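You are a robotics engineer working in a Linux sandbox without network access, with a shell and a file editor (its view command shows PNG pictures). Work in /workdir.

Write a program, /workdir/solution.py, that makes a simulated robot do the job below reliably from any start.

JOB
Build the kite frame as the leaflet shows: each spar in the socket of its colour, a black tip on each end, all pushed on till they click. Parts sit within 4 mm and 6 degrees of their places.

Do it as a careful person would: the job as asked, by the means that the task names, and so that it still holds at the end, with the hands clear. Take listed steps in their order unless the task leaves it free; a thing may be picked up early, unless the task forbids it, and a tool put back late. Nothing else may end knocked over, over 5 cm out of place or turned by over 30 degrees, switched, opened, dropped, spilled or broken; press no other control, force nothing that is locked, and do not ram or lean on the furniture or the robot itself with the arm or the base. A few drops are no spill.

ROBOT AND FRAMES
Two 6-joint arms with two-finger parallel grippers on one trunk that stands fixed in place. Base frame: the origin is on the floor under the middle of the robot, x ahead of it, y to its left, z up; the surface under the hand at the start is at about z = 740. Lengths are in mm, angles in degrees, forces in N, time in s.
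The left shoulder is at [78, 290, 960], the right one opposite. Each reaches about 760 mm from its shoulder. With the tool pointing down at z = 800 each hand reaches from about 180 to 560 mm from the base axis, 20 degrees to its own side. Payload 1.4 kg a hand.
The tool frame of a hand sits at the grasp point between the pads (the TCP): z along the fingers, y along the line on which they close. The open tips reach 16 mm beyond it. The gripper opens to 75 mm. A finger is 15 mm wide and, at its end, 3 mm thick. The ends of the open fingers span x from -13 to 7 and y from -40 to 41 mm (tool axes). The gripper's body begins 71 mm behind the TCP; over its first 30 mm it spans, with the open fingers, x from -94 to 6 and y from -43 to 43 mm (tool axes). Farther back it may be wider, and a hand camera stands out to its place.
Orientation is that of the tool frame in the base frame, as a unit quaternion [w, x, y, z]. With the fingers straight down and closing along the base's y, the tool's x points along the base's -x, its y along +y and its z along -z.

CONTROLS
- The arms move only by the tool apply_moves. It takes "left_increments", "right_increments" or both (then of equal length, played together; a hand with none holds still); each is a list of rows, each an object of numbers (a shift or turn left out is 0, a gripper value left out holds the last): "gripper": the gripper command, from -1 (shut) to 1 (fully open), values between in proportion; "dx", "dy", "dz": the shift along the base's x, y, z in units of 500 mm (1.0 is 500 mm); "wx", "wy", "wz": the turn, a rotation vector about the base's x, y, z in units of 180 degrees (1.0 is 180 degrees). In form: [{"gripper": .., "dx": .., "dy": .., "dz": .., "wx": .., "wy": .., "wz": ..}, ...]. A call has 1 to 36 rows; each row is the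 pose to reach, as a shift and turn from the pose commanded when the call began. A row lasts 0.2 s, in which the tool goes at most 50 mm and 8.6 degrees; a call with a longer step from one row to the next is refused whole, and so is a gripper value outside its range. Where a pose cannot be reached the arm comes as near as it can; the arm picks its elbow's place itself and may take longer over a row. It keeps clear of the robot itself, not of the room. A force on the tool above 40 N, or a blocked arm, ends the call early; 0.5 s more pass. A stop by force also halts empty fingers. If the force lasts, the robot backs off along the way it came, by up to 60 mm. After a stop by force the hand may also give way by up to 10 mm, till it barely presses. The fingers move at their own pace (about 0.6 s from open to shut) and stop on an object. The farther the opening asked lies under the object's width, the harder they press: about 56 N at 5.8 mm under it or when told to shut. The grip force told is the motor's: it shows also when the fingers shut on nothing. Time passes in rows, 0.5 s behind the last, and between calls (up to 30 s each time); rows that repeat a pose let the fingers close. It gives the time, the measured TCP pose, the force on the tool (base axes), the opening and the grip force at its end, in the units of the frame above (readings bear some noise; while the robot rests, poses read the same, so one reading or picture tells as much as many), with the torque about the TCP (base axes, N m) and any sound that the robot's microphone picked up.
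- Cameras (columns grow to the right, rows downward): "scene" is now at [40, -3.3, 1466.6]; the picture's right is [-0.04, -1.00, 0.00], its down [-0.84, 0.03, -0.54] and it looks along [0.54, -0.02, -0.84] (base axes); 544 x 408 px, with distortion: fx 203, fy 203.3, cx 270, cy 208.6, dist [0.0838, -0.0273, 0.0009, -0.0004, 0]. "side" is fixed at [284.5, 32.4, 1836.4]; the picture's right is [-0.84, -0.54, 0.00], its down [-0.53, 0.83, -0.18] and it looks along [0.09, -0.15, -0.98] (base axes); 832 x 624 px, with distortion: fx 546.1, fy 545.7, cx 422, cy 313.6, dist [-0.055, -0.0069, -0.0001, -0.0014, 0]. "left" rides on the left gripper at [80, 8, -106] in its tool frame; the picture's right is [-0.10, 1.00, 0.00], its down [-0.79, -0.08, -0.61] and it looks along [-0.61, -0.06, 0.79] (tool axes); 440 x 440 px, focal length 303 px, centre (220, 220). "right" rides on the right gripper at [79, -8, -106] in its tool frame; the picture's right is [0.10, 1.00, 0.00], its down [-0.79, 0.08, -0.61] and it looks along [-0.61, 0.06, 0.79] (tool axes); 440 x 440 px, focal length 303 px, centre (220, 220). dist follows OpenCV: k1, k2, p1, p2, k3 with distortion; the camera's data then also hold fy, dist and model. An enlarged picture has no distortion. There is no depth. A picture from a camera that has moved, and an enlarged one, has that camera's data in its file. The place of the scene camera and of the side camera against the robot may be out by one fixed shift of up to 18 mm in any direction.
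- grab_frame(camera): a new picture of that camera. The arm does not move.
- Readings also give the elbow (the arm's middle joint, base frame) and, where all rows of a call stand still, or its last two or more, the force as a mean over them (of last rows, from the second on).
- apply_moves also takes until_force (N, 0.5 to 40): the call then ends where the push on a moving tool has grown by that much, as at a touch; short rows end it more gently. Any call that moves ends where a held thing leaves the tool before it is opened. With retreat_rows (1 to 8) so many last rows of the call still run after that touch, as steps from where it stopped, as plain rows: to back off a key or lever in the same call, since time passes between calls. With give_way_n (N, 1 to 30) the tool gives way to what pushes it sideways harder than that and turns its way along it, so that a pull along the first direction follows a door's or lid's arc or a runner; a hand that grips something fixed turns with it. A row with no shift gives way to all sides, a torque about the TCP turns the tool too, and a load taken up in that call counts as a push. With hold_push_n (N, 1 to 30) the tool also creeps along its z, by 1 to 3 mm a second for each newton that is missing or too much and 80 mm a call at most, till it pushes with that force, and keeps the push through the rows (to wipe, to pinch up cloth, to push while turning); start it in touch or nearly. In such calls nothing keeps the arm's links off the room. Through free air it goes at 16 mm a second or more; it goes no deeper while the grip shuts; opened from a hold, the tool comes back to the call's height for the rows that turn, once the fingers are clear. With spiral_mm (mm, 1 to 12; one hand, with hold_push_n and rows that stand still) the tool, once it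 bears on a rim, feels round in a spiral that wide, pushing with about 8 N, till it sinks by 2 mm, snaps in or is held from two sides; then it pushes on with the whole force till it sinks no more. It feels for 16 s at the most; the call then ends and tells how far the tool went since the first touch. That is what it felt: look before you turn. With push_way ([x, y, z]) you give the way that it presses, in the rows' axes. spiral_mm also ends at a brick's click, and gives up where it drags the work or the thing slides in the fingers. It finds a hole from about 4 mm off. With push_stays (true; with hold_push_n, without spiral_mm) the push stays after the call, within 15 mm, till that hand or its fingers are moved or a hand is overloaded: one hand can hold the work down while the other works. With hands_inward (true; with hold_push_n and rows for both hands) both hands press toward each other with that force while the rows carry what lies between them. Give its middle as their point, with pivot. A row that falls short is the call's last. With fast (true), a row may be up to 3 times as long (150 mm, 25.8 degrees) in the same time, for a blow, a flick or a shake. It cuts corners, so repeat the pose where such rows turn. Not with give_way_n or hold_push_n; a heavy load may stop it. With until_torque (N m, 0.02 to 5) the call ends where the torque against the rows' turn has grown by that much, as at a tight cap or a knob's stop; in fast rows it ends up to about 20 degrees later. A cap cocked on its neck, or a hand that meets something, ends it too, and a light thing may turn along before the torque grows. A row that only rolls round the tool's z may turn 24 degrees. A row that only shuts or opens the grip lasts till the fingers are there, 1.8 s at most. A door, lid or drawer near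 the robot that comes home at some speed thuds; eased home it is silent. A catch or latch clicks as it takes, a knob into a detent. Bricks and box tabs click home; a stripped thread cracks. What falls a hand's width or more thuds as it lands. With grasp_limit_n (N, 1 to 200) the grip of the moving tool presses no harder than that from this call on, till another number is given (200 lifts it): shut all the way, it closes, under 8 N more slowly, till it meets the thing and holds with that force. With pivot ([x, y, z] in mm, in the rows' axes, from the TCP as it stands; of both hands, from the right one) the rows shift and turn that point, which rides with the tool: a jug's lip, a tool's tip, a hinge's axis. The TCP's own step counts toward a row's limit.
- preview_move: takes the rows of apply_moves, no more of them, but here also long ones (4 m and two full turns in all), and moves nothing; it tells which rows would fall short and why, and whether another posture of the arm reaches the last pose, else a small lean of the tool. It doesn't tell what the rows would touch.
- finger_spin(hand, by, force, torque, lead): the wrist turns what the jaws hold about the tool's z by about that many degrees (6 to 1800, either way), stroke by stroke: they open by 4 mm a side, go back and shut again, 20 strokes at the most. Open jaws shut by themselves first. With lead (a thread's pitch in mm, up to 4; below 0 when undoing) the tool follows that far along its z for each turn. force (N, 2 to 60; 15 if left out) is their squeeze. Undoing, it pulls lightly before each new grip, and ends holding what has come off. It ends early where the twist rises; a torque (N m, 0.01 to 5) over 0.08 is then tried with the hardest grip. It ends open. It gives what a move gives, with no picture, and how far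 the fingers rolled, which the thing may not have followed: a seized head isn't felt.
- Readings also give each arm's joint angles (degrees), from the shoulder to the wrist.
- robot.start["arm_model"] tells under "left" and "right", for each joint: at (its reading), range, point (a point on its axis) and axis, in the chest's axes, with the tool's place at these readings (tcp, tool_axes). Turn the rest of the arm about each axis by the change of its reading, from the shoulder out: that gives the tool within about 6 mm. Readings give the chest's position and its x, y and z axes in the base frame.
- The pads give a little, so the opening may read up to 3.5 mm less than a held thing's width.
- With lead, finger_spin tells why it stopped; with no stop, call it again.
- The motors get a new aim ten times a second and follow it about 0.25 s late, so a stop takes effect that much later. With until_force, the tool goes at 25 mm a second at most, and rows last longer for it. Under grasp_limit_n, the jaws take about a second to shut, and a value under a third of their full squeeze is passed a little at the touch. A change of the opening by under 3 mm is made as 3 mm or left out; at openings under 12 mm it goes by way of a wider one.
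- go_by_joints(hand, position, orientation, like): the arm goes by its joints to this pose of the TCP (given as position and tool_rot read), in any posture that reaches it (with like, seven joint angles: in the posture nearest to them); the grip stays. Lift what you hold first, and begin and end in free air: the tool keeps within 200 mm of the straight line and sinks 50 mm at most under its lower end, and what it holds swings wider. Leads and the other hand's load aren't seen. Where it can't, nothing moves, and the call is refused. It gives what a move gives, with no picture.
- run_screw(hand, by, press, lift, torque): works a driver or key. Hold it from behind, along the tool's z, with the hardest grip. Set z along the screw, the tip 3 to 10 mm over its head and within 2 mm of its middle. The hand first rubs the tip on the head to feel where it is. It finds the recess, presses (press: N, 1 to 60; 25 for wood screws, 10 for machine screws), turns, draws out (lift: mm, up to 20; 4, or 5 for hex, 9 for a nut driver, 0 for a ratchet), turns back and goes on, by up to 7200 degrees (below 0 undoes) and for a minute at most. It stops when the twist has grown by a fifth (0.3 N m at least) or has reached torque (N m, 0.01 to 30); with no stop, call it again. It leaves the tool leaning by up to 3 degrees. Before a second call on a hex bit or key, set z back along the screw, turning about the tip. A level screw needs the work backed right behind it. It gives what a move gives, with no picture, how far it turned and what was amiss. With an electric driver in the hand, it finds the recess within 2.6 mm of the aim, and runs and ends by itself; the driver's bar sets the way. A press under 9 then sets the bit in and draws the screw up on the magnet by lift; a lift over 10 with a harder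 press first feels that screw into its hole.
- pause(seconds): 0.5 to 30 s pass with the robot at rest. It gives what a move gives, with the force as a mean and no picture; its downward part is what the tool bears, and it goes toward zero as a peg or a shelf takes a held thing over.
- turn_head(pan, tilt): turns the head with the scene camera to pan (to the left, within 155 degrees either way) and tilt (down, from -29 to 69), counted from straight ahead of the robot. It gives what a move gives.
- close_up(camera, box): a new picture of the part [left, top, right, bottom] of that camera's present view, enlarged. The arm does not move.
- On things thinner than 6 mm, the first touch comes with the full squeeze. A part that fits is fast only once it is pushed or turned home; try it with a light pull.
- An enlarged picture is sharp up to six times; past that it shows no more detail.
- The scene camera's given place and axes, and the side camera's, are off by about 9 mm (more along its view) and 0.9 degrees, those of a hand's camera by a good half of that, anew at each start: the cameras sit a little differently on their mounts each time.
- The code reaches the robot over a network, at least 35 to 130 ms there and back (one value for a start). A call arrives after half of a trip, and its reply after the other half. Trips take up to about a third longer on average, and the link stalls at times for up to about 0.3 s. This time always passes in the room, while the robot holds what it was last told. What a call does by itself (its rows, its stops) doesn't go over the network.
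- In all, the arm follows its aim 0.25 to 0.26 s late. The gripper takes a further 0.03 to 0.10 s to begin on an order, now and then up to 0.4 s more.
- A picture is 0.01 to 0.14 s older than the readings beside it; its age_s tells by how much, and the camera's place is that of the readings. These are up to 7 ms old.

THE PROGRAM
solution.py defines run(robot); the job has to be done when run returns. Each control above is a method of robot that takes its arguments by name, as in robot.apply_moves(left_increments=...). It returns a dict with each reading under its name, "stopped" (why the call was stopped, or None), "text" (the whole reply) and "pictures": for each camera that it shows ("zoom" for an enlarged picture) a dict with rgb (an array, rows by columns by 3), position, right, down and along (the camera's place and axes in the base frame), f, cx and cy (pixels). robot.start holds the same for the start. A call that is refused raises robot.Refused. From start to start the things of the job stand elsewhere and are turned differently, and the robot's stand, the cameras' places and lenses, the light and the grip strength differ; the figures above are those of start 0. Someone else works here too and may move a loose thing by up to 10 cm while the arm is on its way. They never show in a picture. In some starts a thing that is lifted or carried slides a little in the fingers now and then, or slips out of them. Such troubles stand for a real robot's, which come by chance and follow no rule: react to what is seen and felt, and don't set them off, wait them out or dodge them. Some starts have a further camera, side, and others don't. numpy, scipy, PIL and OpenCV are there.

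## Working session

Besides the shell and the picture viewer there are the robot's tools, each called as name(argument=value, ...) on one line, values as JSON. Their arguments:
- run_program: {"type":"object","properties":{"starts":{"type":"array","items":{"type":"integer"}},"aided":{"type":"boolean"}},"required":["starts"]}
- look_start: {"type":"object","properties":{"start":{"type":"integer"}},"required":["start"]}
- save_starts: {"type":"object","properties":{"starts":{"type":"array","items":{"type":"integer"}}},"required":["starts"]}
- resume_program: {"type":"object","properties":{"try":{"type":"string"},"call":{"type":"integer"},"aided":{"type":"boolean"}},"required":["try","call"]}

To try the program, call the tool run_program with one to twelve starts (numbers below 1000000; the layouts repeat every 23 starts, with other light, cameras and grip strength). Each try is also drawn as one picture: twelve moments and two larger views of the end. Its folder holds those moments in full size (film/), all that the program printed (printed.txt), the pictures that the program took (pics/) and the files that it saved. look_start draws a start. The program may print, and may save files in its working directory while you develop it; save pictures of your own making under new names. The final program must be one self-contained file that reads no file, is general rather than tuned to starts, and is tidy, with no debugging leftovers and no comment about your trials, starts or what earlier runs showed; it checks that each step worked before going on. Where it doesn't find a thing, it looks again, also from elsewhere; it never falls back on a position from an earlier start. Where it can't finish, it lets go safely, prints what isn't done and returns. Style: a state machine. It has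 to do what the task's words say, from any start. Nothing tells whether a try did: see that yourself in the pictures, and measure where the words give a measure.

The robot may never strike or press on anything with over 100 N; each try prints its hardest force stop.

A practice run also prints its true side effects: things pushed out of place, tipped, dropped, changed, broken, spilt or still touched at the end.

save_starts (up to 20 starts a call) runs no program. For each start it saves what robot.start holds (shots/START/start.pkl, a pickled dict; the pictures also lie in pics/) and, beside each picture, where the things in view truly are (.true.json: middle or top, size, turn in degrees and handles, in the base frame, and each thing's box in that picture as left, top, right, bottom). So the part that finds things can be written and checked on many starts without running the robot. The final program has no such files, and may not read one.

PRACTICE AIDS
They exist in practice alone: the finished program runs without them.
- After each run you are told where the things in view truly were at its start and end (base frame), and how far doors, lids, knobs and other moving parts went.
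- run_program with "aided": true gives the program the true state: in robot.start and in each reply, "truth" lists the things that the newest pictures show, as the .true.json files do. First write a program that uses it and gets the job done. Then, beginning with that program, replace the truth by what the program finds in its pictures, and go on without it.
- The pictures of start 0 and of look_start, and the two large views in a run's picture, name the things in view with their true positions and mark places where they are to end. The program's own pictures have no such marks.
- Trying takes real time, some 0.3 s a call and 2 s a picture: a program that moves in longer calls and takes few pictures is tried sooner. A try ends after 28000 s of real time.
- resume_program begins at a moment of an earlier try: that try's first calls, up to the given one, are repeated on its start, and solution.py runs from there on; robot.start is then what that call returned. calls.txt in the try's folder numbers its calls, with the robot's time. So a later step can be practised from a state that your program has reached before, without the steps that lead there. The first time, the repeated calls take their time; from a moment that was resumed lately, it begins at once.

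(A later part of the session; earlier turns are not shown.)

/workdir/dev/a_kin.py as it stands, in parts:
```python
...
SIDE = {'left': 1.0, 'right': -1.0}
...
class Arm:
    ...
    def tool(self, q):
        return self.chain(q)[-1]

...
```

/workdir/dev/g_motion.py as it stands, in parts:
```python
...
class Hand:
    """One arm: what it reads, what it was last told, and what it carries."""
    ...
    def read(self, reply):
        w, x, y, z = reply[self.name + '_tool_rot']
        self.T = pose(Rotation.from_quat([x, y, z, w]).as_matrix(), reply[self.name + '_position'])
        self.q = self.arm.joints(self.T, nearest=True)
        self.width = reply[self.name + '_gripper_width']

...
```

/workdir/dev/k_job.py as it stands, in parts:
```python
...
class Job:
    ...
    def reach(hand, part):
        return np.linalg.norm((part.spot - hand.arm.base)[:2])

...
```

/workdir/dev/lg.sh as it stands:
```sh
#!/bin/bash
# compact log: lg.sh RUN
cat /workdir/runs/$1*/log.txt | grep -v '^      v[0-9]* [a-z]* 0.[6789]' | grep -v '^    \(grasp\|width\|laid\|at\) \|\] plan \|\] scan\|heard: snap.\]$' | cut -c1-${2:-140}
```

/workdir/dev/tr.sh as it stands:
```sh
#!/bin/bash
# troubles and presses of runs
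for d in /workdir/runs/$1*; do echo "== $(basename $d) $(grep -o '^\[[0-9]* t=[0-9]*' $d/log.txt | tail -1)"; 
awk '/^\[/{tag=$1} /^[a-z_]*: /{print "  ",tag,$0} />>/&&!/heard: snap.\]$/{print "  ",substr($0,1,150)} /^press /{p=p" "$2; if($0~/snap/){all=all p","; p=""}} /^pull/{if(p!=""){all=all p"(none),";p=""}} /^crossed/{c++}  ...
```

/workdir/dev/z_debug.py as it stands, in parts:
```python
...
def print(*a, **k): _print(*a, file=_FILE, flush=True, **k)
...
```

run_program(starts=[172,175,176,177,178,179,180,181,182,183,184,185])

```text
start 172: the program ran to its end; ended at 869 s after 412 calls; force stops 0; side effects: none; picture: runs/037_start172/film.png
truly, at the start (base frame, mm): centre cross middle [502.0, 298.0, 757.0], turned 21.0 degrees; yellow spar middle [547.0, -195.0, 759.0], turned -94.0 degrees; spar tip middle [508.0, 404.0, 761.0], turned -20.0 degrees; blue spar middle [558.0, -162.0, 759.0], turned -94.0 degrees; spar tip middle [504.0, -389.0, 761.0], turned -32.0 degrees; red spar middle [560.0, -128.0, 759.0], turned -94.0 degrees; spar tip middle [550.0, 389.0, 761.0], turned -20.0 degrees; green spar middle [553.0, -230.0, 759.0], turned -94.0 degrees; spar tip middle [542.0, -412.0, 761.0], turned -32.0 degrees; tip board middle [522.0, -401.0, 748.0], turned -122.0 degrees; tip board middle [528.0, 395.0, 748.0], turned -110.0 degrees; spar rest middle [548.0, -178.0, 750.0], turned -94.0 degrees
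truly, at the end (base frame, mm): centre cross middle [405.0, 161.0, 757.0], turned -122.0 degrees; yellow spar middle [445.0, 223.0, 748.0], turned 147.0 degrees; spar tip middle [476.0, 273.0, 748.0], turned -32.0 degrees; blue spar middle [332.0, 45.0, 748.0], turned -32.0 degrees; spar tip middle [254.0, 256.0, 748.0], turned 58.0 degrees; red spar middle [487.0, 109.0, 748.0], turned 58.0 degrees; spar tip middle [267.0, -57.0, 747.0], turned 148.0 degrees; green spar middle [323.0, 212.0, 748.0], turned 57.0 degrees; spar tip middle [555.0, 65.0, 748.0], turned -122.0 degrees; tip board middle [522.0, -399.0, 748.0], turned -123.0 degrees; tip board middle [528.0, 396.0, 748.0], turned -110.0 degrees; spar rest middle [548.0, -174.0, 750.0], turned -94.0 degrees
0 recoveries; The kite frame is built.

start 175: the program ran to its end; ended at 941 s after 450 calls; force stops 0; side effects: none; picture: runs/037_start175/film.png
truly, at the start (base frame, mm): centre cross middle [467.0, 402.0, 757.0], turned 172.0 degrees; yellow spar middle [525.0, -57.0, 759.0], turned -112.0 degrees; spar tip middle [634.0, 410.0, 761.0], turned -19.0 degrees; blue spar middle [546.0, -28.0, 759.0], turned -112.0 degrees; spar tip middle [511.0, -267.0, 761.0], turned -18.0 degrees; red spar middle [558.0, 3.0, 759.0], turned -112.0 degrees; spar tip middle [676.0, 395.0, 761.0], turned -19.0 degrees; green spar middle [520.0, -91.0, 759.0], turned -112.0 degrees; spar tip middle [553.0, -281.0, 761.0], turned -18.0 degrees; tip board middle [531.0, -275.0, 748.0], turned -108.0 degrees; tip board middle [654.0, 402.0, 748.0], turned -109.0 degrees; spar rest middle [531.0, -40.0, 750.0], turned -112.0 degrees
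truly, at the end (base frame, mm): centre cross middle [465.0, 281.0, 757.0], turned 78.0 degrees; yellow spar middle [449.0, 209.0, 748.0], turned 168.0 degrees; spar tip middle [437.0, 151.0, 748.0], turned 168.0 degrees; blue spar middle [495.0, 415.0, 748.0], turned 168.0 degrees; spar tip middle [639.0, 243.0, 748.0], turned -102.0 degrees; red spar middle [371.0, 302.0, 748.0], turned -102.0 degrees; spar tip middle [521.0, 533.0, 747.0], turned -12.0 degrees; green spar middle [560.0, 260.0, 748.0], turned 78.0 degrees; spar tip middle [291.0, 320.0, 748.0], turned 78.0 degrees; tip board middle [531.0, -275.0, 748.0], turned -108.0 degrees; tip board middle [653.0, 402.0, 748.0], turned -109.0 degrees
1 recoveries; The kite frame is built.

start 176: the program ran to its end; ended at 897 s after 448 calls; force stops 0; side effects: none; picture: runs/037_start176/film.png
truly, at the start (base frame, mm): centre cross middle [555.0, 190.0, 757.0], turned 7.0 degrees; yellow spar middle [398.0, -215.0, 759.0], turned -86.0 degrees; spar tip middle [540.0, 363.0, 761.0], turned 8.0 degrees; blue spar middle [405.0, -181.0, 759.0], turned -86.0 degrees; spar tip middle [596.0, -385.0, 761.0], turned -23.0 degrees; red spar middle [403.0, -147.0, 759.0], turned -86.0 degrees; spar tip middle [583.0, 369.0, 761.0], turned 8.0 degrees; green spar middle [409.0, -249.0, 759.0], turned -86.0 degrees; spar tip middle [637.0, -402.0, 761.0], turned -23.0 degrees; spar rest middle [397.0, -198.0, 750.0], turned -86.0 degrees; tip board middle [561.0, 365.0, 748.0], turned -82.0 degrees
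truly, at the end (base frame, mm): centre cross middle [405.0, 111.0, 757.0], turned 30.0 degrees; yellow spar middle [340.0, 74.0, 748.0], turned -61.0 degrees; spar tip middle [289.0, 45.0, 748.0], turned 120.0 degrees; blue spar middle [523.0, 179.0, 748.0], turned 120.0 degrees; spar tip middle [316.0, 266.0, 748.0], turned 30.0 degrees; red spar middle [357.0, 195.0, 748.0], turned -150.0 degrees; spar tip middle [629.0, 239.0, 747.0], turned -60.0 degrees; green spar middle [453.0, 27.0, 748.0], turned -150.0 degrees; spar tip middle [493.0, -44.0, 748.0], turned -150.0 degrees; spar rest middle [397.0, -203.0, 750.0], turned -86.0 degrees; tip board middle [559.0, 365.0, 748.0], turned -82.0 degrees; tip board middle [615.0, -395.0, 748.0], turned -112.0 degrees
1 recoveries; The kite frame is built.

start 177: the program ran to its end; ended at 171 s after 90 calls; force stops 0; side effects: none; picture: runs/037_start177/film.png
truly, at the start (base frame, mm): centre cross middle [462.0, 163.0, 757.0], turned 68.0 degrees; yellow spar middle [595.0, -27.0, 759.0], turned -113.0 degrees; spar tip middle [634.0, 449.0, 761.0], turned -39.0 degrees; blue spar middle [616.0, 1.0, 759.0], turned -113.0 degrees; spar tip middle [460.0, -305.0, 761.0], turned 32.0 degrees; red spar middle [630.0, 32.0, 759.0], turned -113.0 degrees; spar tip middle [668.0, 422.0, 761.0], turned -39.0 degrees; green spar middle [590.0, -61.0, 759.0], turned -113.0 degrees; spar tip middle [497.0, -282.0, 761.0], turned 32.0 degrees; tip board middle [478.0, -295.0, 748.0], turned -58.0 degrees
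truly, at the end (base frame, mm): centre cross middle [462.0, 163.0, 757.0], turned 68.0 degrees; yellow spar middle [593.0, 3.0, 759.0], turned -109.0 degrees; spar tip middle [291.0, -175.0, 747.0], turned 101.0 degrees; blue spar middle [423.0, 310.0, 744.0], turned -78.0 degrees; spar tip middle [460.0, -305.0, 761.0], turned 32.0 degrees; red spar middle [624.0, 65.0, 759.0], turned -109.0 degrees; spar tip middle [296.0, -35.0, 747.0], turned -135.0 degrees; green spar middle [591.0, -31.0, 759.0], turned -108.0 degrees; spar tip middle [497.0, -282.0, 761.0], turned 32.0 degrees; tip board middle [478.0, -295.0, 748.0], turned -58.0 degrees
7 recoveries; Not done: yellow spar, blue spar, green spar, red spar, tip of the yellow spar, tip of the blue spar, tip of the green spar, tip of the red spar

start 178: the program ran to its end; ended at 945 s after 446 calls; force stops 1, the hardest at 40 N; side effects: none; picture: runs/037_start178/film.png
truly, at the start (base frame, mm): centre cross middle [452.0, -98.0, 757.0], turned -39.0 degrees; yellow spar middle [470.0, -261.0, 759.0], turned -81.0 degrees; spar tip middle [464.0, 256.0, 761.0], turned 14.0 degrees; blue spar middle [473.0, -226.0, 759.0], turned -81.0 degrees; spar tip middle [428.0, -400.0, 761.0], turned -31.0 degrees; red spar middle [468.0, -192.0, 759.0], turned -81.0 degrees; spar tip middle [507.0, 267.0, 761.0], turned 14.0 degrees; green spar middle [483.0, -293.0, 759.0], turned -81.0 degrees; spar tip middle [466.0, -422.0, 761.0], turned -31.0 degrees; spar rest middle [467.0, -243.0, 750.0], turned -81.0 degrees; tip board middle [446.0, -411.0, 748.0], turned -120.0 degrees; tip board middle [485.0, 260.0, 748.0], turned -76.0 degrees
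truly, at the end (base frame, mm): centre cross middle [386.0, 117.0, 757.0], turned 13.0 degrees; yellow spar middle [314.0, 100.0, 748.0], turned 103.0 degrees; spar tip middle [257.0, 87.0, 748.0], turned 103.0 degrees; blue spar middle [520.0, 147.0, 748.0], turned 103.0 degrees; spar tip middle [426.0, -57.0, 748.0], turned -167.0 degrees; red spar middle [365.0, 211.0, 748.0], turned -167.0 degrees; spar tip middle [638.0, 174.0, 747.0], turned -77.0 degrees; green spar middle [408.0, 22.0, 748.0], turned -167.0 degrees; spar tip middle [347.0, 290.0, 748.0], turned 13.0 degrees; tip board middle [446.0, -409.0, 748.0], turned -119.0 degrees; spar rest middle [467.0, -243.0, 750.0], turned -82.0 degrees; tip board middle [483.0, 257.0, 748.0], turned -77.0 degrees
2 recoveries; The kite frame is built.

start 179: the program ran to its end; ended at 968 s after 481 calls; force stops 0; side effects: none; picture: runs/037_start179/film.png
truly, at the start (base frame, mm): centre cross middle [552.0, 150.0, 757.0], turned 127.0 degrees; yellow spar middle [621.0, -234.0, 759.0], turned -99.0 degrees; spar tip middle [526.0, 371.0, 761.0], turned 9.0 degrees; blue spar middle [635.0, -202.0, 759.0], turned -99.0 degrees; spar tip middle [607.0, -354.0, 761.0], turned 7.0 degrees; red spar middle [641.0, -168.0, 759.0], turned -99.0 degrees; spar tip middle [569.0, 378.0, 761.0], turned 9.0 degrees; green spar middle [624.0, -269.0, 759.0], turned -99.0 degrees; spar tip middle [651.0, -349.0, 761.0], turned 7.0 degrees; tip board middle [628.0, -353.0, 748.0], turned -83.0 degrees; tip board middle [547.0, 374.0, 748.0], turned -80.0 degrees
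truly, at the end (base frame, mm): centre cross middle [463.0, 179.0, 757.0], turned 29.0 degrees; yellow spar middle [399.0, 143.0, 748.0], turned -61.0 degrees; spar tip middle [689.0, 304.0, 747.0], turned -61.0 degrees; blue spar middle [583.0, 245.0, 748.0], turned 120.0 degrees; spar tip middle [550.0, 23.0, 748.0], turned -151.0 degrees; red spar middle [416.0, 263.0, 748.0], turned -151.0 degrees; spar tip middle [347.0, 114.0, 748.0], turned 119.0 degrees; green spar middle [510.0, 94.0, 748.0], turned -151.0 degrees; spar tip middle [377.0, 335.0, 748.0], turned 29.0 degrees; tip board middle [547.0, 373.0, 748.0], turned -81.0 degrees; tip board middle [626.0, -352.0, 748.0], turned -83.0 degrees
2 recoveries; The kite frame is built.

start 180: the program ran to its end; ended at 1009 s after 508 calls; force stops 0; side effects: none; picture: runs/037_start180/film.png
truly, at the start (base frame, mm): centre cross middle [495.0, 170.0, 757.0], turned 162.0 degrees; yellow spar middle [662.0, -8.0, 759.0], turned -57.0 degrees; spar tip middle [528.0, 429.0, 761.0], turned -23.0 degrees; blue spar middle [651.0, 25.0, 759.0], turned -57.0 degrees; spar tip middle [485.0, -151.0, 761.0], turned 6.0 degrees; red spar middle [632.0, 54.0, 759.0], turned -57.0 degrees; spar tip middle [569.0, 412.0, 761.0], turned -23.0 degrees; green spar middle [688.0, -32.0, 759.0], turned -57.0 degrees; spar tip middle [529.0, -147.0, 761.0], turned 6.0 degrees; tip board middle [547.0, 420.0, 748.0], turned -113.0 degrees; tip board middle [506.0, -150.0, 748.0], turned -84.0 degrees
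truly, at the end (base frame, mm): centre cross middle [446.0, 237.0, 757.0], turned 19.0 degrees; yellow spar middle [376.0, 213.0, 748.0], turned -71.0 degrees; spar tip middle [690.0, 321.0, 747.0], turned -71.0 degrees; blue spar middle [575.0, 281.0, 748.0], turned 109.0 degrees; spar tip middle [504.0, 69.0, 748.0], turned -161.0 degrees; red spar middle [415.0, 329.0, 748.0], turned -161.0 degrees; spar tip middle [320.0, 194.0, 748.0], turned 109.0 degrees; green spar middle [477.0, 146.0, 748.0], turned -161.0 degrees; spar tip middle [388.0, 406.0, 748.0], turned 19.0 degrees; tip board middle [546.0, 420.0, 748.0], turned -113.0 degrees; tip board middle [506.0, -152.0, 748.0], turned -84.0 degrees
5 recoveries; The kite frame is built.

start 181: the program ran to its end; ended at 860 s after 430 calls; force stops 0; side effects: none; picture: runs/037_start181/film.png
truly, at the start (base frame, mm): centre cross middle [515.0, 474.0, 757.0], turned -88.0 degrees; yellow spar middle [467.0, -176.0, 759.0], turned -97.0 degrees; spar tip middle [617.0, 298.0, 761.0], turned 10.0 degrees; blue spar middle [480.0, -143.0, 759.0], turned -97.0 degrees; spar tip middle [621.0, -328.0, 761.0], turned 34.0 degrees; red spar middle [485.0, -110.0, 759.0], turned -97.0 degrees; spar tip middle [660.0, 305.0, 761.0], turned 10.0 degrees; green spar middle [472.0, -211.0, 759.0], turned -97.0 degrees; spar tip middle [658.0, -304.0, 761.0], turned 34.0 degrees; tip board middle [638.0, 300.0, 748.0], turned -80.0 degrees; spar rest middle [469.0, -158.0, 750.0], turned -97.0 degrees; tip board middle [639.0, -317.0, 748.0], turned -56.0 degrees
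truly, at the end (base frame, mm): centre cross middle [388.0, 343.0, 757.0], turned 31.0 degrees; yellow spar middle [324.0, 304.0, 748.0], turned -59.0 degrees; spar tip middle [274.0, 273.0, 748.0], turned 121.0 degrees; blue spar middle [504.0, 414.0, 748.0], turned 122.0 degrees; spar tip middle [481.0, 191.0, 748.0], turned -149.0 degrees; red spar middle [337.0, 425.0, 748.0], turned -149.0 degrees; spar tip middle [608.0, 477.0, 747.0], turned -58.0 degrees; green spar middle [438.0, 260.0, 748.0], turned -149.0 degrees; spar tip middle [295.0, 495.0, 748.0], turned 31.0 degrees; spar rest middle [467.0, -173.0, 750.0], turned -97.0 degrees; tip board middle [639.0, -319.0, 748.0], turned -56.0 degrees; tip board middle [634.0, 301.0, 748.0], turned -80.0 degrees
0 recoveries; The kite frame is built.

start 182: the program ran to its end; ended at 936 s after 474 calls; force stops 0; side effects: none; picture: runs/037_start182/film.png
truly, at the start (base frame, mm): centre cross middle [464.0, 189.0, 757.0], turned -97.0 degrees; yellow spar middle [514.0, -116.0, 759.0], turned -57.0 degrees; spar tip middle [641.0, 338.0, 761.0], turned 36.0 degrees; blue spar middle [503.0, -83.0, 759.0], turned -57.0 degrees; spar tip middle [579.0, -328.0, 761.0], turned 10.0 degrees; red spar middle [484.0, -54.0, 759.0], turned -57.0 degrees; spar tip middle [676.0, 364.0, 761.0], turned 36.0 degrees; green spar middle [540.0, -139.0, 759.0], turned -57.0 degrees; spar tip middle [623.0, -320.0, 761.0], turned 10.0 degrees; tip board middle [600.0, -325.0, 748.0], turned -80.0 degrees
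truly, at the end (base frame, mm): centre cross middle [407.0, 175.0, 757.0], turned -33.0 degrees; yellow spar middle [344.0, 216.0, 748.0], turned -123.0 degrees; spar tip middle [295.0, 248.0, 748.0], turned 57.0 degrees; blue spar middle [521.0, 101.0, 748.0], turned 58.0 degrees; spar tip middle [310.0, 26.0, 748.0], turned 147.0 degrees; red spar middle [459.0, 257.0, 748.0], turned 147.0 degrees; spar tip middle [624.0, 36.0, 747.0], turned -123.0 degrees; green spar middle [354.0, 94.0, 748.0], turned 147.0 degrees; spar tip middle [503.0, 325.0, 748.0], turned -33.0 degrees; tip board middle [598.0, -324.0, 748.0], turned -80.0 degrees; spar rest middle [503.0, -100.0, 750.0], turned -56.0 degrees
1 recoveries; The kite frame is built.

start 183: the program ran to its end; ended at 871 s after 455 calls; force stops 0; side effects: none; picture: runs/037_start183/film.png
truly, at the start (base frame, mm): centre cross middle [557.0, 133.0, 757.0], turned 84.0 degrees; yellow spar middle [578.0, -227.0, 759.0], turned -114.0 degrees; spar tip middle [505.0, 346.0, 761.0], turned -23.0 degrees; blue spar middle [600.0, -200.0, 759.0], turned -114.0 degrees; spar tip middle [651.0, -443.0, 761.0], turned -12.0 degrees; red spar middle [613.0, -169.0, 759.0], turned -114.0 degrees; spar tip middle [545.0, 329.0, 761.0], turned -23.0 degrees; green spar middle [572.0, -262.0, 759.0], turned -114.0 degrees; spar tip middle [694.0, -452.0, 761.0], turned -12.0 degrees; tip board middle [524.0, 337.0, 748.0], turned -113.0 degrees
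truly, at the end (base frame, mm): centre cross middle [504.0, 77.0, 757.0], turned -136.0 degrees; yellow spar middle [557.0, 128.0, 748.0], turned 134.0 degrees; spar tip middle [318.0, -102.0, 747.0], turned -50.0 degrees; blue spar middle [405.0, -18.0, 748.0], turned -46.0 degrees; spar tip middle [380.0, 205.0, 748.0], turned 44.0 degrees; red spar middle [571.0, 7.0, 748.0], turned 44.0 degrees; spar tip middle [600.0, 169.0, 748.0], turned -46.0 degrees; green spar middle [437.0, 147.0, 748.0], turned 44.0 degrees; spar tip middle [627.0, -52.0, 748.0], turned -136.0 degrees; tip board middle [523.0, 337.0, 748.0], turned -113.0 degrees; spar rest middle [580.0, -219.0, 750.0], turned -113.0 degrees
0 recoveries; The kite frame is built.

start 184: the program ran to its end; ended at 1007 s after 486 calls; force stops 0; side effects: none; picture: runs/037_start184/film.png
truly, at the start (base frame, mm): centre cross middle [531.0, 52.0, 757.0], turned 156.0 degrees; yellow spar middle [510.0, -218.0, 759.0], turned -123.0 degrees; spar tip middle [385.0, 340.0, 761.0], turned 12.0 degrees; blue spar middle [536.0, -194.0, 759.0], turned -123.0 degrees; spar tip middle [405.0, -394.0, 761.0], turned 22.0 degrees; red spar middle [555.0, -166.0, 759.0], turned -123.0 degrees; spar tip middle [428.0, 350.0, 761.0], turned 12.0 degrees; green spar middle [499.0, -251.0, 759.0], turned -123.0 degrees; spar tip middle [446.0, -377.0, 761.0], turned 22.0 degrees; spar rest middle [520.0, -203.0, 750.0], turned -123.0 degrees; tip board middle [425.0, -387.0, 748.0], turned -68.0 degrees; tip board middle [405.0, 344.0, 748.0], turned -77.0 degrees
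truly, at the end (base frame, mm): centre cross middle [422.0, 121.0, 757.0], turned -121.0 degrees; yellow spar middle [460.0, 185.0, 748.0], turned 149.0 degrees; spar tip middle [490.0, 236.0, 748.0], turned -31.0 degrees; blue spar middle [353.0, 3.0, 748.0], turned -30.0 degrees; spar tip middle [269.0, 212.0, 748.0], turned 59.0 degrees; red spar middle [505.0, 72.0, 748.0], turned 59.0 degrees; spar tip middle [291.0, -101.0, 747.0], turned 150.0 degrees; green spar middle [339.0, 170.0, 748.0], turned 59.0 degrees; spar tip middle [576.0, 30.0, 748.0], turned -121.0 degrees; tip board middle [405.0, 346.0, 748.0], turned -77.0 degrees; tip board middle [425.0, -388.0, 748.0], turned -69.0 degrees; spar rest middle [515.0, -209.0, 750.0], turned -123.0 degrees
1 recoveries; The kite frame is built.

start 185: the program ran to its end; ended at 952 s after 447 calls; force stops 0; side effects: none; picture: runs/037_start185/film.png
truly, at the start (base frame, mm): centre cross middle [412.0, 388.0, 757.0], turned 82.0 degrees; yellow spar middle [427.0, -213.0, 759.0], turned -85.0 degrees; spar tip middle [550.0, 265.0, 761.0], turned -28.0 degrees; blue spar middle [433.0, -178.0, 759.0], turned -85.0 degrees; spar tip middle [388.0, -389.0, 761.0], turned 34.0 degrees; red spar middle [430.0, -144.0, 759.0], turned -85.0 degrees; spar tip middle [589.0, 245.0, 761.0], turned -28.0 degrees; green spar middle [438.0, -246.0, 759.0], turned -85.0 degrees; spar tip middle [424.0, -364.0, 761.0], turned 34.0 degrees; tip board middle [405.0, -378.0, 748.0], turned -56.0 degrees; spar rest middle [425.0, -195.0, 750.0], turned -85.0 degrees; tip board middle [568.0, 254.0, 748.0], turned -118.0 degrees
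truly, at the end (base frame, mm): centre cross middle [367.0, 320.0, 757.0], turned 27.0 degrees; yellow spar middle [301.0, 286.0, 748.0], turned 117.0 degrees; spar tip middle [248.0, 260.0, 748.0], turned 117.0 degrees; blue spar middle [489.0, 381.0, 748.0], turned 117.0 degrees; spar tip middle [447.0, 160.0, 748.0], turned -153.0 degrees; red spar middle [324.0, 406.0, 748.0], turned -153.0 degrees; spar tip middle [598.0, 435.0, 747.0], turned -63.0 degrees; green spar middle [411.0, 233.0, 748.0], turned -154.0 degrees; spar tip middle [287.0, 479.0, 748.0], turned 27.0 degrees; tip board middle [406.0, -379.0, 748.0], turned -56.0 degrees; spar rest middle [426.0, -209.0, 750.0], turned -85.0 degrees; tip board middle [566.0, 254.0, 748.0], turned -117.0 degrees
0 recoveries; The kite frame is built.
```

```bash
cd /workdir; dev/tr.sh 037 | cut -c1-150 | grep -v "The kite"; dev/lg.sh 037_start177 170 | tail -48
```

```text
== 037_start172 [411 t=866
   presses:  0, 0, 0, 0, 0, 0, 0, 0, crossings 8 close_ins 21
== 037_start175 [449 t=938
   [89 pick: the cross does not lie as expected
   presses:  0, 0, 0, 0, 0, 0, 0, 0, crossings 8 close_ins 22
== 037_start176 [447 t=894
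   [63 pick: the cross does not lie as expected
   presses:  0, 0, 0, 0, 0 -3, 0, 0, 0, crossings 8 close_ins 26
== 037_start177 [89 t=170
   [68 pick: a pose is out of reach
   [75 recover: a pose is out of reach
   [76 recover: a pose is out of reach
   [77 recover: a pose is out of reach
   [78 recover: a pose is out of reach
   [79 recover: a pose is out of reach
   [80 recover: a pose is out of reach
   Not done: yellow spar, blue spar, green spar, red spar, tip of the yellow spar, tip of the blue spar, tip of the green spar, tip of the red spar
   presses:  crossings  close_ins 
== 037_start178 [445 t=942
   [61 pick: the cross does not lie as expected
      >> 361 stopped in row 1 (right hand): the force on the tool passed its limit at 40 N (the readings are from after the stop); the commanded pose 
   [355 lay: a move was cut short: stopped in row 1 (right hand): the force on the tool passed its limit at 40 N (the readings are from after the stop
   presses:  0, 0, 0, 0, 0, 0, 0, 0, crossings 9 close_ins 20
== 037_start179 [480 t=965
   [400 inspect: the tip is not where it was seen
   [424 pick: the tip does not lie as expected
   presses:  0, 0, 0, 0, 0, 0, 0, 0, crossings 9 close_ins 26
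== 037_start180 [506 t=1006
      >> 125 None ["right hand out of reach, approached as far as the arm can: row 1 (row 1: the arm can't take that pose from this posture; short by 
   [119 lay: a move was cut short: out of reach
   [206 pick: the fingers stopped at 14.2 mm on the green
   [221 pick: the fingers stopped at 14.1 mm on the green
      >> 250 None ["right hand out of reach, approached as far as the arm can: row 1 (row 1: the arm can't take that pose from this posture; short by 
   [244 lay: a move was cut short: out of reach
   [455 align: the seat is not seen
   presses:  0, 0, 0, 0, 0, 0, 0, 0, crossings 10 close_ins 33
== 037_start181 [429 t=858
   presses:  0, 0, 0, 0, 0, 0, 0, 0, crossings 9 close_ins 27
== 037_start182 [473 t=934
   [264 pick: the tip does not lie as expected
   presses:  0, 0, 0, 0, 0, 0, 0, 0 -3 3, crossings 9 close_ins 35
== 037_start183 [454 t=868
   presses:  0, 0, 0, 0, 0, 0, 0, 0, crossings 10 close_ins 34
== 037_start184 [485 t=1004
   [71 inspect: the tip is not where it was seen
   presses:  0, 0, 0, 0, 0, 0, 0, 0, crossings 13 close_ins 33
== 037_start185 [446 t=950
   presses:  0, 0, 0, 0, 0, 0, 0, 0, crossings 10 close_ins 30
[0 t=0] survey   
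    loose [('tip', [655, 407]), ('tip', [621, 435]), ('yellow', [552, -27]), ('blue', [516, 25]), ('green', [525, -53]), ('red', [566, 41]), ('cross', [451, 158]), ('tip'
[16 t=3] calibrate   
    errors [array([-1.1, -4.7, -4.9]), array([0., 0., 0.])]
[21 t=19] calibrate   
    errors [array([-1.1, -4.7, -4.9]), array([-8.8, -1.6, 10.7])]
    loose [('tip', [655, 407]), ('tip', [621, 435]), ('yellow', [552, -27]), ('blue', [516, 25]), ('green', [525, -53]), ('red', [566, 41]), ('cross', [451, 158]), ('tip'
[24 t=25] inspect cross [450.6 157.9 755. ] 
[27 t=27] inspect tip [655.4 407.2 755. ] 
[30 t=36] pick tip [669.6 423.1 758. ] left
[39 t=61] lay   left
[46 t=75] inspect tip [621.4 434.6 755. ] 
[49 t=79] pick tip [634.  449.2 759.7] left
      v7 tip 0.44 d [ 5.4 -1.1  0.4] a 1.0
      v8 tip 0.48 d [ 6.9  0.7 -0.3] a 3.1
[57 t=102] lay   left
[64 t=117] inspect blue [516.1  25.3 755. ] 
[68 t=126] pick blue [531.1  54.  769.8] left
pick: a pose is out of reach
[75 t=149] recover   
recover: a pose is out of reach
[76 t=150] recover   
recover: a pose is out of reach
[77 t=151] recover   
recover: a pose is out of reach
[78 t=152] recover   
recover: a pose is out of reach
[79 t=153] recover   
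recover: a pose is out of reach
[80 t=154] recover   
recover: a pose is out of reach
[81 t=155] give_up   
[81 t=155] recover   
while letting go: a pose is out of reach
[82 t=156] lay   left
[89 t=170] finish   
Not done: yellow spar, blue spar, green spar, red spar, tip of the yellow spar, tip of the blue spar, tip of the green spar, tip of the red spar
```

```bash
cd /workdir; cat > dev/t78.py <<'EOF'
exec(open('/workdir/dev/vlib.py').read())
np.set_printoptions(precision=1)
d=glob.glob('/workdir/runs/'+sys.argv[1]+'*')[0]; st=pickle.load(open(d+'/start.pkl','rb')); H={n:Hand(n,st) for n in SIDE}
for m in pickle.load(open(d+'/tracks.pkl','rb'))['moves']:
    if int(sys.argv[2])<=m['call']<=int(sys.argv[3]):
        for n in m['rows']:
            a,q,w=m['after'][n]; T=H[n].arm.tool(q); print(m['call'],m['state'],n,len(m['rows'][n]),'last',np.degrees(m['rows'][n][-1]),'q',np.degrees(q),T[:3,3],'z',T[:3,2]*10,'told',H[n].arm.tool(m['rows'][n][-1])[:3,3],w)
EOF
python3 dev/t78.py 037_start177 66 77; echo; python3 dev/t78.py 037_start180 122 126;  python3 dev/t78.py 037_start180 247 251; echo; python3 dev/t78.py 037_start178 357 363; grep -h ">> 125\|>> 250" runs/037_start180/log.txt;  grep -h ">> 361" runs/037_start178/log.txt | cut -c1-600
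```

```text
68 pick right 16 last [-21.6  -4.4 113.4  71.1   0.  -31.6] q [-21.3  -3.3 112.4  70.9   0.3 -31.2] [ 254.9 -401.1  959.8] z [ -0.  -0. -10.] told [ 250. -400.  960.] 75.0
69 pick left 24 last [-28.1  46.4  65.1  48.2  -1.9  -4.9] q [-28.   46.2  65.3  48.3  -1.9  -5. ] [504.1  65.6 867.4] z [ 3.2 -1.3 -9.4] told [504.9  65.  867.1] 23.7
71 pick left 15 last [-29.1  75.6  24.9  63.2  -2.4  -7.7] q [-29.   75.1  25.3  63.   -2.4  -7.8] [545.1  32.2 800.2] z [ 2.7 -1.  -9.6] told [544.1  32.  797.2] 23.7
73 pick left 12 last [-28.9  80.7  21.2  60.9  -2.6  -8. ] q [-28.9  80.1  21.6  60.9  -2.4  -8.1] [552.7  28.7 772. ] z [ 2.8 -1.1 -9.5] told [553.1  29.2 768.8] 23.7
74 pick left 2 last [-28.9  80.7  21.2  60.9  -2.6  -8. ] q [-28.9  80.1  21.6  60.8  -2.4  -8.1] [553.6  28.8 771.9] z [ 2.8 -1.1 -9.5] told [553.1  29.2 768.8] 4.2
75 recover left 2 last [-28.9  80.7  21.2  60.9  -2.6  -8. ] q [-28.9  80.4  21.   61.1  -2.5  -8.1] [553.6  28.8 771.9] z [ 2.8 -1.1 -9.5] told [553.1  29.2 768.8] 4.2
76 recover left 2 last [-28.9  80.7  21.2  60.9  -2.6  -8. ] q [-28.9  80.4  21.   61.1  -2.5  -8.1] [553.6  28.8 771.9] z [ 2.8 -1.1 -9.5] told [553.1  29.2 768.8] 4.2
77 recover left 2 last [-28.9  80.7  21.2  60.9  -2.6  -8. ] q [-28.9  80.4  21.   61.1  -2.5  -8.1] [553.6  28.8 771.9] z [ 2.8 -1.1 -9.5] told [553.1  29.2 768.8] 4.2

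122 lay right 4 last [ 42.9  23.1 139.4 -16.  -19.1 -26.2] q [ 43.2  22.7 138.7 -15.3 -19.  -26.1] [295.5 -29.9 771.4] z [ 1.6  6.  -7.8] told [293.5 -33.5 767.2] 4.2
123 lay right 12 last [ 42.9  27.6 139.8 -20.8 -19.1 -26.2] q [ 42.9  26.2 139.5 -22.6 -19.8 -26.2] [302.2 -22.4 761.1] z [ 1.8  6.3 -7.5] told [293.5 -33.6 748.1] 4.3
124 lay right 2 last [ 42.9  27.6 139.8 -20.8 -19.1 -26.2] q [ 42.9  25.9 139.7 -22.3 -21.2 -26.1] [298.2 -21.4 762.3] z [ 1.6  6.4 -7.5] told [293.5 -33.6 748.1] 22.1
125 recover left 2 last [  5.6  13.3 115.1  51.4   0.  -29.3] q [  5.4  13.8 115.2  51.2  -0.2 -29. ] [332.4 304.9 868.5] z [ -0.1   0.  -10. ] told [332.9 305.3 871.1] 7.0
126 recover right 5 last [ 42.7  17.2 137.9 -11.8 -21.3 -26.1] q [ 42.5  17.9 141.6 -18.6 -22.  -26.4] [296.2 -23.2 795.2] z [ 1.8  6.7 -7.2] told [299.4 -21.2 802.3] 22.2
247 lay right 5 last [ 45.   26.5 131.7  -8.9 -17.4 -24.2] q [ 44.7  25.1 134.8 -14.7 -18.9 -24.5] [300.8 -10.2 771.9] z [ 1.6  6.1 -7.8] told [299.8 -14.3 765.9] 4.3
248 lay right 12 last [ 45.   30.7 132.  -13.4 -17.4 -24.2] q [ 44.5  29.  134.7 -21.9 -19.3 -24.6] [311.1  -0.1 761.4] z [ 1.8  6.4 -7.4] told [300.  -14.  745.6] 4.3
249 lay right 2 last [ 45.   30.7 132.  -13.4 -17.4 -24.2] q [ 44.5  28.7 134.8 -21.6 -20.  -24.5] [309.3   0.6 762.8] z [ 1.7  6.5 -7.4] told [300.  -14.  745.6] 22.2
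250 recover left 2 last [  5.7  13.  115.4  51.5   0.2 -29.1] q [  5.9  13.2 115.9  51.2   0.8 -28.7] [329.4 304.4 869.4] z [ -0.   -0.1 -10. ] told [331.4 305.4 871.7] 7.0
251 recover right 5 last [ 44.7  22.  128.8  -5.6 -19.3 -24. ] q [ 43.9  21.8 136.6 -19.7 -21.3 -24.7] [310.2   1.2 795.6] z [ 1.9  6.9 -7. ] told [312.1   3.6 802.4] 22.2

357 lay right 21 last [ 34.4  19.  125.   35.6  -0.   64.6] q [ 34.4  18.9 125.5  35.3  -0.1  64.7] [ 267.6 -109.3  804.7] z [  0.   0. -10.] told [ 269.5 -108.6  805.8] 25.1
358 lay right 3 last [ 34.3  24.9 126.9  28.    0.   64.3] q [ 34.4  24.1 126.8  28.4  -0.   64.7] [ 271.4 -106.8  775.6] z [  0.1   0.1 -10. ] told [ 270.1 -108.9  771.3] 25.1
359 lay right 12 last [ 34.3  28.4 127.7  23.8   0.   64.3] q [ 34.   26.9 126.9  25.6  -0.9  63.8] [ 271.9 -106.1  762.2] z [ -0.    0.2 -10. ] told [ 270.2 -108.9  752.2] 25.1
360 lay right 2 last [ 34.3  28.4 127.7  23.8   0.   64.3] q [ 34.1  27.1 126.9  25.9  -0.9  63.7] [ 270.6 -107.   761.4] z [ -0.1   0.1 -10. ] told [ 270.2 -108.9  752.2] 43.1
361 recover left 2 last [  5.7  12.9 115.2  51.4   0.  -29.3] q [  5.4  12.6 115.6  51.7   0.3 -29. ] [330.4 303.3 873.1] z [  0.   -0.1 -10. ] told [333.3 305.5 872.4] 6.8
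362 recover right 4 last [ 34.   20.  124.4  35.5  -0.9  63.7] q [ 33.9  20.7 125.1  34.8  -0.9  63.6] [ 267.8 -109.8  798.3] z [ -0.2   0.1 -10. ] told [ 270.8 -107.   804. ] 43.1
363 pick right 22 last [ 47.1  31.7  98.1  59.9   2.2 -12.7] q [ 47.   31.9  98.3  59.7   1.9 -13. ] [277.5 -89.6 842.8] z [-0.9 -1.5 -9.8] told [277.6 -89.4 844.6] 30.1
   >> 125 None ["right hand out of reach, approached as far as the arm can: row 1 (row 1: the arm can't take that pose from this posture; short by 0.0 mm and 4.0 degrees)"]
   >> 250 None ["right hand out of reach, approached as far as the arm can: row 1 (row 1: the arm can't take that pose from this posture; short by 0.0 mm and 4.0 degrees)"]
   >> 361 stopped in row 1 (right hand): the force on the tool passed its limit at 40 N (the readings are from after the stop); the commanded pose is now the measured one ['stopped in row 1 (right hand): the force on the tool passed its limit at 40 N (the readings are from after the stop); the commanded pose is now the measured one']
```

```bash
cd /workdir; cat > dev/t79.py <<'EOF'
exec(open('/workdir/dev/vlib.py').read())
np.set_printoptions(precision=0)
mx=collections.defaultdict(list)
for d in sorted(glob.glob('/workdir/runs/03[1-57]_*')):
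    log=open(d+'/log.txt').read(); short={int(m[0]):m[1] for m in re.findall(r'>> (\d+) None .*out of reach.*\((row.*?)\)',log)}
    for m in pickle.load(open(d+'/tracks.pkl','rb'))['moves']:
        for n,r in m['rows'].items():
            mx[m['state']].append(np.degrees(r[:,2].max()))
            if m['call']+1 in short and 'start149' not in d: print(d[-12:],m['state'],n,np.degrees(r[0]),np.degrees(r[-1]),short[m['call']+1][:100])
for k,v in mx.items(): print(k,len(v),np.percentile(v,[50,90,99,100]),(np.array(v)>133).sum())
EOF
python3 dev/t79.py
```

```text
034_start150 pick right [ 11.  54.  55.  66.   0. -18.] [ 12.  73.  29.  73.  -0. -17.] row 5: the arm can't take that pose from this posture; short by 8.0 mm and 0.0 degrees
035_start157 lay right [ 38.  25. 142. -13. -29. -45.] [ 38.  25. 142. -13. -29. -45.] row 1: the arm can't take that pose from this posture; short by 0.0 mm and 3.0 degrees
037_start180 lay right [ 43.  28. 140. -21. -19. -26.] [ 43.  28. 140. -21. -19. -26.] row 1: the arm can't take that pose from this posture; short by 0.0 mm and 4.0 degrees
037_start180 lay right [ 45.  31. 132. -13. -17. -24.] [ 45.  31. 132. -13. -17. -24.] row 1: the arm can't take that pose from this posture; short by 0.0 mm and 4.0 degrees
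survey 154 [113. 113. 114. 115.] 0
calibrate 300 [112. 113. 113. 114.] 0
inspect 1107 [109. 117. 127. 140.] 4
pick 8339 [ 85. 130. 145. 153.] 663
lay 3582 [117. 146. 151. 157.] 1034
recover 317 [113. 122. 135. 141.] 8
present 2587 [114. 129. 138. 146.] 84
align 1662 [110. 125. 128. 133.] 0
insert 1582 [108. 124. 132. 138.] 12
press 1502 [106. 120. 133. 139.] 12
test 199 [116. 126. 131. 132.] 0
release 1669 [113. 127. 134. 141.] 26
finish 74 [113. 115. 122. 133.] 0
```

```bash
cd /workdir/dev; cat build.sh; wc -l *.py | tail -40; cat a_kin.py
```

```text
#!/bin/bash
# usage: build.sh [final | extra.py]
cd /workdir/dev
cat a_kin.py b_body.py c_parts.py d_shapes.py e_vision.py f_calib.py f_find.py g_motion.py h_plans.py k_job.py l_fit.py > ../solution.py
if [ "$1" != final ]; then cat z_debug.py $1 >> ../solution.py; fi
python3 -m py_compile ../solution.py && wc -l ../solution.py
    23 t5.py
    14 t50.py
    24 t51.py
     8 t52.py
    17 t53.py
    26 t54.py
     8 t55.py
    13 t56.py
     9 t57.py
    11 t58.py
     9 t59.py
    26 t6.py
    23 t60.py
    10 t61.py
    12 t62.py
    16 t63.py
    11 t64.py
    11 t65.py
    15 t66.py
    21 t67.py
    22 t68.py
    19 t69.py
    83 t7.py
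    13 t70.py
    13 t71.py
    22 t72.py
    13 t73.py
     9 t74.py
    30 t75.py
    19 t76.py
     5 t77.py
     7 t78.py
    10 t79.py
    21 t8.py
    13 t9.py
    67 vlib.py
    62 x_exp.py
     1 x_p.py
    97 z_debug.py
  3722 total
"""Builds the kite frame: the left hand holds the cross by its fin, the right hand presses in the spars and then the tips.

The arms are soft and their readings coarse, so every pick and every fit is steered by the hands' cameras,
and a joint counts as made only when it has been heard to click. The state machine is the class Job.
"""
import collections
import itertools
import re

import cv2
import numpy as np
from scipy.spatial import ConvexHull
from scipy.spatial.transform import Rotation

# ---------------------------------------------------------------- geometry
EX, EY, EZ = np.eye(3)
SIDE = {'left': 1.0, 'right': -1.0}
OTHER = {'left': 'right', 'right': 'left'}
DOWN = np.diag([-1.0, 1.0, -1.0])


def unit(v):
    v = np.asarray(v, float)
    return v / np.maximum(np.linalg.norm(v, axis=-1, keepdims=True), 1e-12)


def rot(vector):
    """Rotation matrix of a rotation vector in radians."""
    return cv2.Rodrigues(np.asarray(vector, float).reshape(3))[0]


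def turn(axis, degrees):
    return rot(unit(axis) * np.radians(degrees))


def rotvec(matrix):
    return Rotation.from_matrix(matrix).as_rotvec()


def angle_between(a, b):
    return float(np.degrees(np.arccos(np.clip(unit(a) @ unit(b), -1, 1))))


def swing(a, b):
    """The smallest rotation that takes direction a to direction b."""
    axis = np.cross(unit(a), unit(b))
    if np.linalg.norm(axis) < 1e-9:
        return np.eye(3) if np.dot(a, b) > 0 else turn(axes_along(a)[:, 1], 180)
    return turn(axis, angle_between(a, b))


def axes_along(x, up=EZ):
    """Right-handed axes with the given x and with z as near to `up` as it can be."""
    x = unit(x)
    y = np.cross(up, x)
    if np.linalg.norm(y) < 1e-6:
        y = np.cross(np.roll(up, 1), x)
    y = unit(y)
    return np.column_stack([x, y, np.cross(x, y)])


def pose(rotation=None, position=(0, 0, 0)):
    T = np.eye(4)
    if rotation is not None:
        T[:3, :3] = rotation
    T[:3, 3] = position
    return T


def shift(x=0.0, y=0.0, z=0.0):
    return pose(None, (x, y, z))


def inverse(T):
    return pose(T[:3, :3].T, -T[:3, :3].T @ T[:3, 3])


def place(T, points):
    return np.asarray(points, float) @ T[:3, :3].T + T[:3, 3]


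def blend(A, B, part):
    R = rot(part * rotvec(B[:3, :3] @ A[:3, :3].T)) @ A[:3, :3]
    return pose(R, A[:3, 3] + part * (B[:3, 3] - A[:3, 3]))


def pose_gap(A, B):
    """Distance (mm) and angle (degrees) between two poses."""
    return (float(np.linalg.norm(A[:3, 3] - B[:3, 3])),
            float(np.degrees(np.linalg.norm(rotvec(A[:3, :3] @ B[:3, :3].T)))))


# -------------------------------------------------------------- kinematics
SHOULDER_OUT, UPPER_ARM, FOREARM, WRIST = 20.0, 264.0, 252.24, 74.0
FOREARM_BEND = np.radians(13.76)
TCP_FROM_WRIST = np.array([44.0, 0.0, 166.3])
JOINT_LOW = np.radians([-140, -88, 20, -88, -88, -118])  # the elbow is never quite stretched
JOINT_HIGH = np.radians([140, 118, 175, 88, 88, 118])


def axis_turns(axis, angles):
    c, s = np.cos(angles), np.sin(angles)
    R = np.zeros(np.shape(angles) + (3, 3))
    i, j = (axis + 1) % 3, (axis + 2) % 3
    R[..., axis, axis] = 1
    R[..., i, i] = R[..., j, j] = c
    R[..., j, i], R[..., i, j] = s, -s
    return R


class Arm:
    """Closed-form kinematics of one arm; every method also takes stacks of poses or angles."""

    def __init__(self, base):
        self.base = np.asarray(base, float)

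    def chain(self, q):
        """Shoulder, elbow, wrist and hand joints, and the tool pose."""
        q = np.asarray(q, float)
        out = np.stack([np.cos(q[..., 0]), np.sin(q[..., 0]), 0 * q[..., 0]], -1)

        def link(length, lean):
            return length * (np.sin(lean)[..., None] * out + np.cos(lean)[..., None] * EZ)

        pitch = q[..., 1] + q[..., 2] + q[..., 3]
        shoulder = self.base + SHOULDER_OUT * out
        elbow = shoulder + link(UPPER_ARM, q[..., 1])
        wrist = elbow + link(FOREARM, q[..., 1] + q[..., 2] - FOREARM_BEND)
        hand = wrist + link(WRIST, pitch)
        R = axis_turns(2, q[..., 0]) @ axis_turns(1, pitch) @ axis_turns(0, q[..., 4]) @ axis_turns(2, q[..., 5])
        T = np.zeros(q.shape[:-1] + (4, 4))
        T[..., :3, :3], T[..., :3, 3], T[..., 3, 3] = R, hand + R @ TCP_FROM_WRIST, 1
        return shoulder, elbow, wrist, hand, T

    def tool(self, q):
        return self.chain(q)[-1]

    def joints(self, T, nearest=False):
        """Joint angles with the elbow up; unless the nearest will do, not a number out of reach."""
        R = T[..., :3, :3]
        hand = T[..., :3, 3] - R @ TCP_FROM_WRIST - self.base
        q0 = np.arctan2(hand[..., 1], hand[..., 0])
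        M = axis_turns(2, -q0) @ R
        q4 = -np.arcsin(np.clip(M[..., 1, 2], -1, 1))
        q5 = np.arctan2(M[..., 1, 0], M[..., 1, 1])
        pitch = np.arctan2(M[..., 0, 2], M[..., 2, 2]) % (2 * np.pi)
        r = np.hypot(hand[..., 0], hand[..., 1]) - SHOULDER_OUT - WRIST * np.sin(pitch)
        z = hand[..., 2] - WRIST * np.cos(pitch)
        cosine = (r * r + z * z - UPPER_ARM ** 2 - FOREARM ** 2) / (2 * UPPER_ARM * FOREARM)
        bend = np.where((np.abs(cosine) <= 1) | nearest, np.arccos(np.clip(cosine, -1, 1)), np.nan)
        q1 = np.arctan2(r, z) - np.arctan2(FOREARM * np.sin(bend), UPPER_ARM + FOREARM * np.cos(bend))
        q2 = bend + FOREARM_BEND
        return np.stack([q0, q1, q2, pitch - q1 - q2, q4, q5], -1)

    def jacobian(self, q):
        """Shift (mm) and turn (radians) of the tool per radian of each joint."""
        shoulder, elbow, wrist, hand, T = self.chain(q)
        across = np.array([-np.sin(q[0]), np.cos(q[0]), 0])
        fifth = axis_turns(2, q[0]) @ axis_turns(1, q[1] + q[2] + q[3]) @ EX
        axes = np.array([EZ, across, across, across, fifth, T[:3, 2]])
        points = np.array([self.base, shoulder, elbow, wrist, hand, hand])
        return np.vstack([np.cross(axes, T[:3, 3] - points).T, axes.T])


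def joint_room(q):
    """Degrees left to the nearest joint limit."""
    room = np.degrees(np.minimum(q - JOINT_LOW, JOINT_HIGH - q).min(-1))
    return np.where(np.isnan(room), -90.0, room)


def within_limits(q, degrees):
    return np.clip(q, JOINT_LOW + np.radians(degrees), JOINT_HIGH - np.radians(degrees))
```

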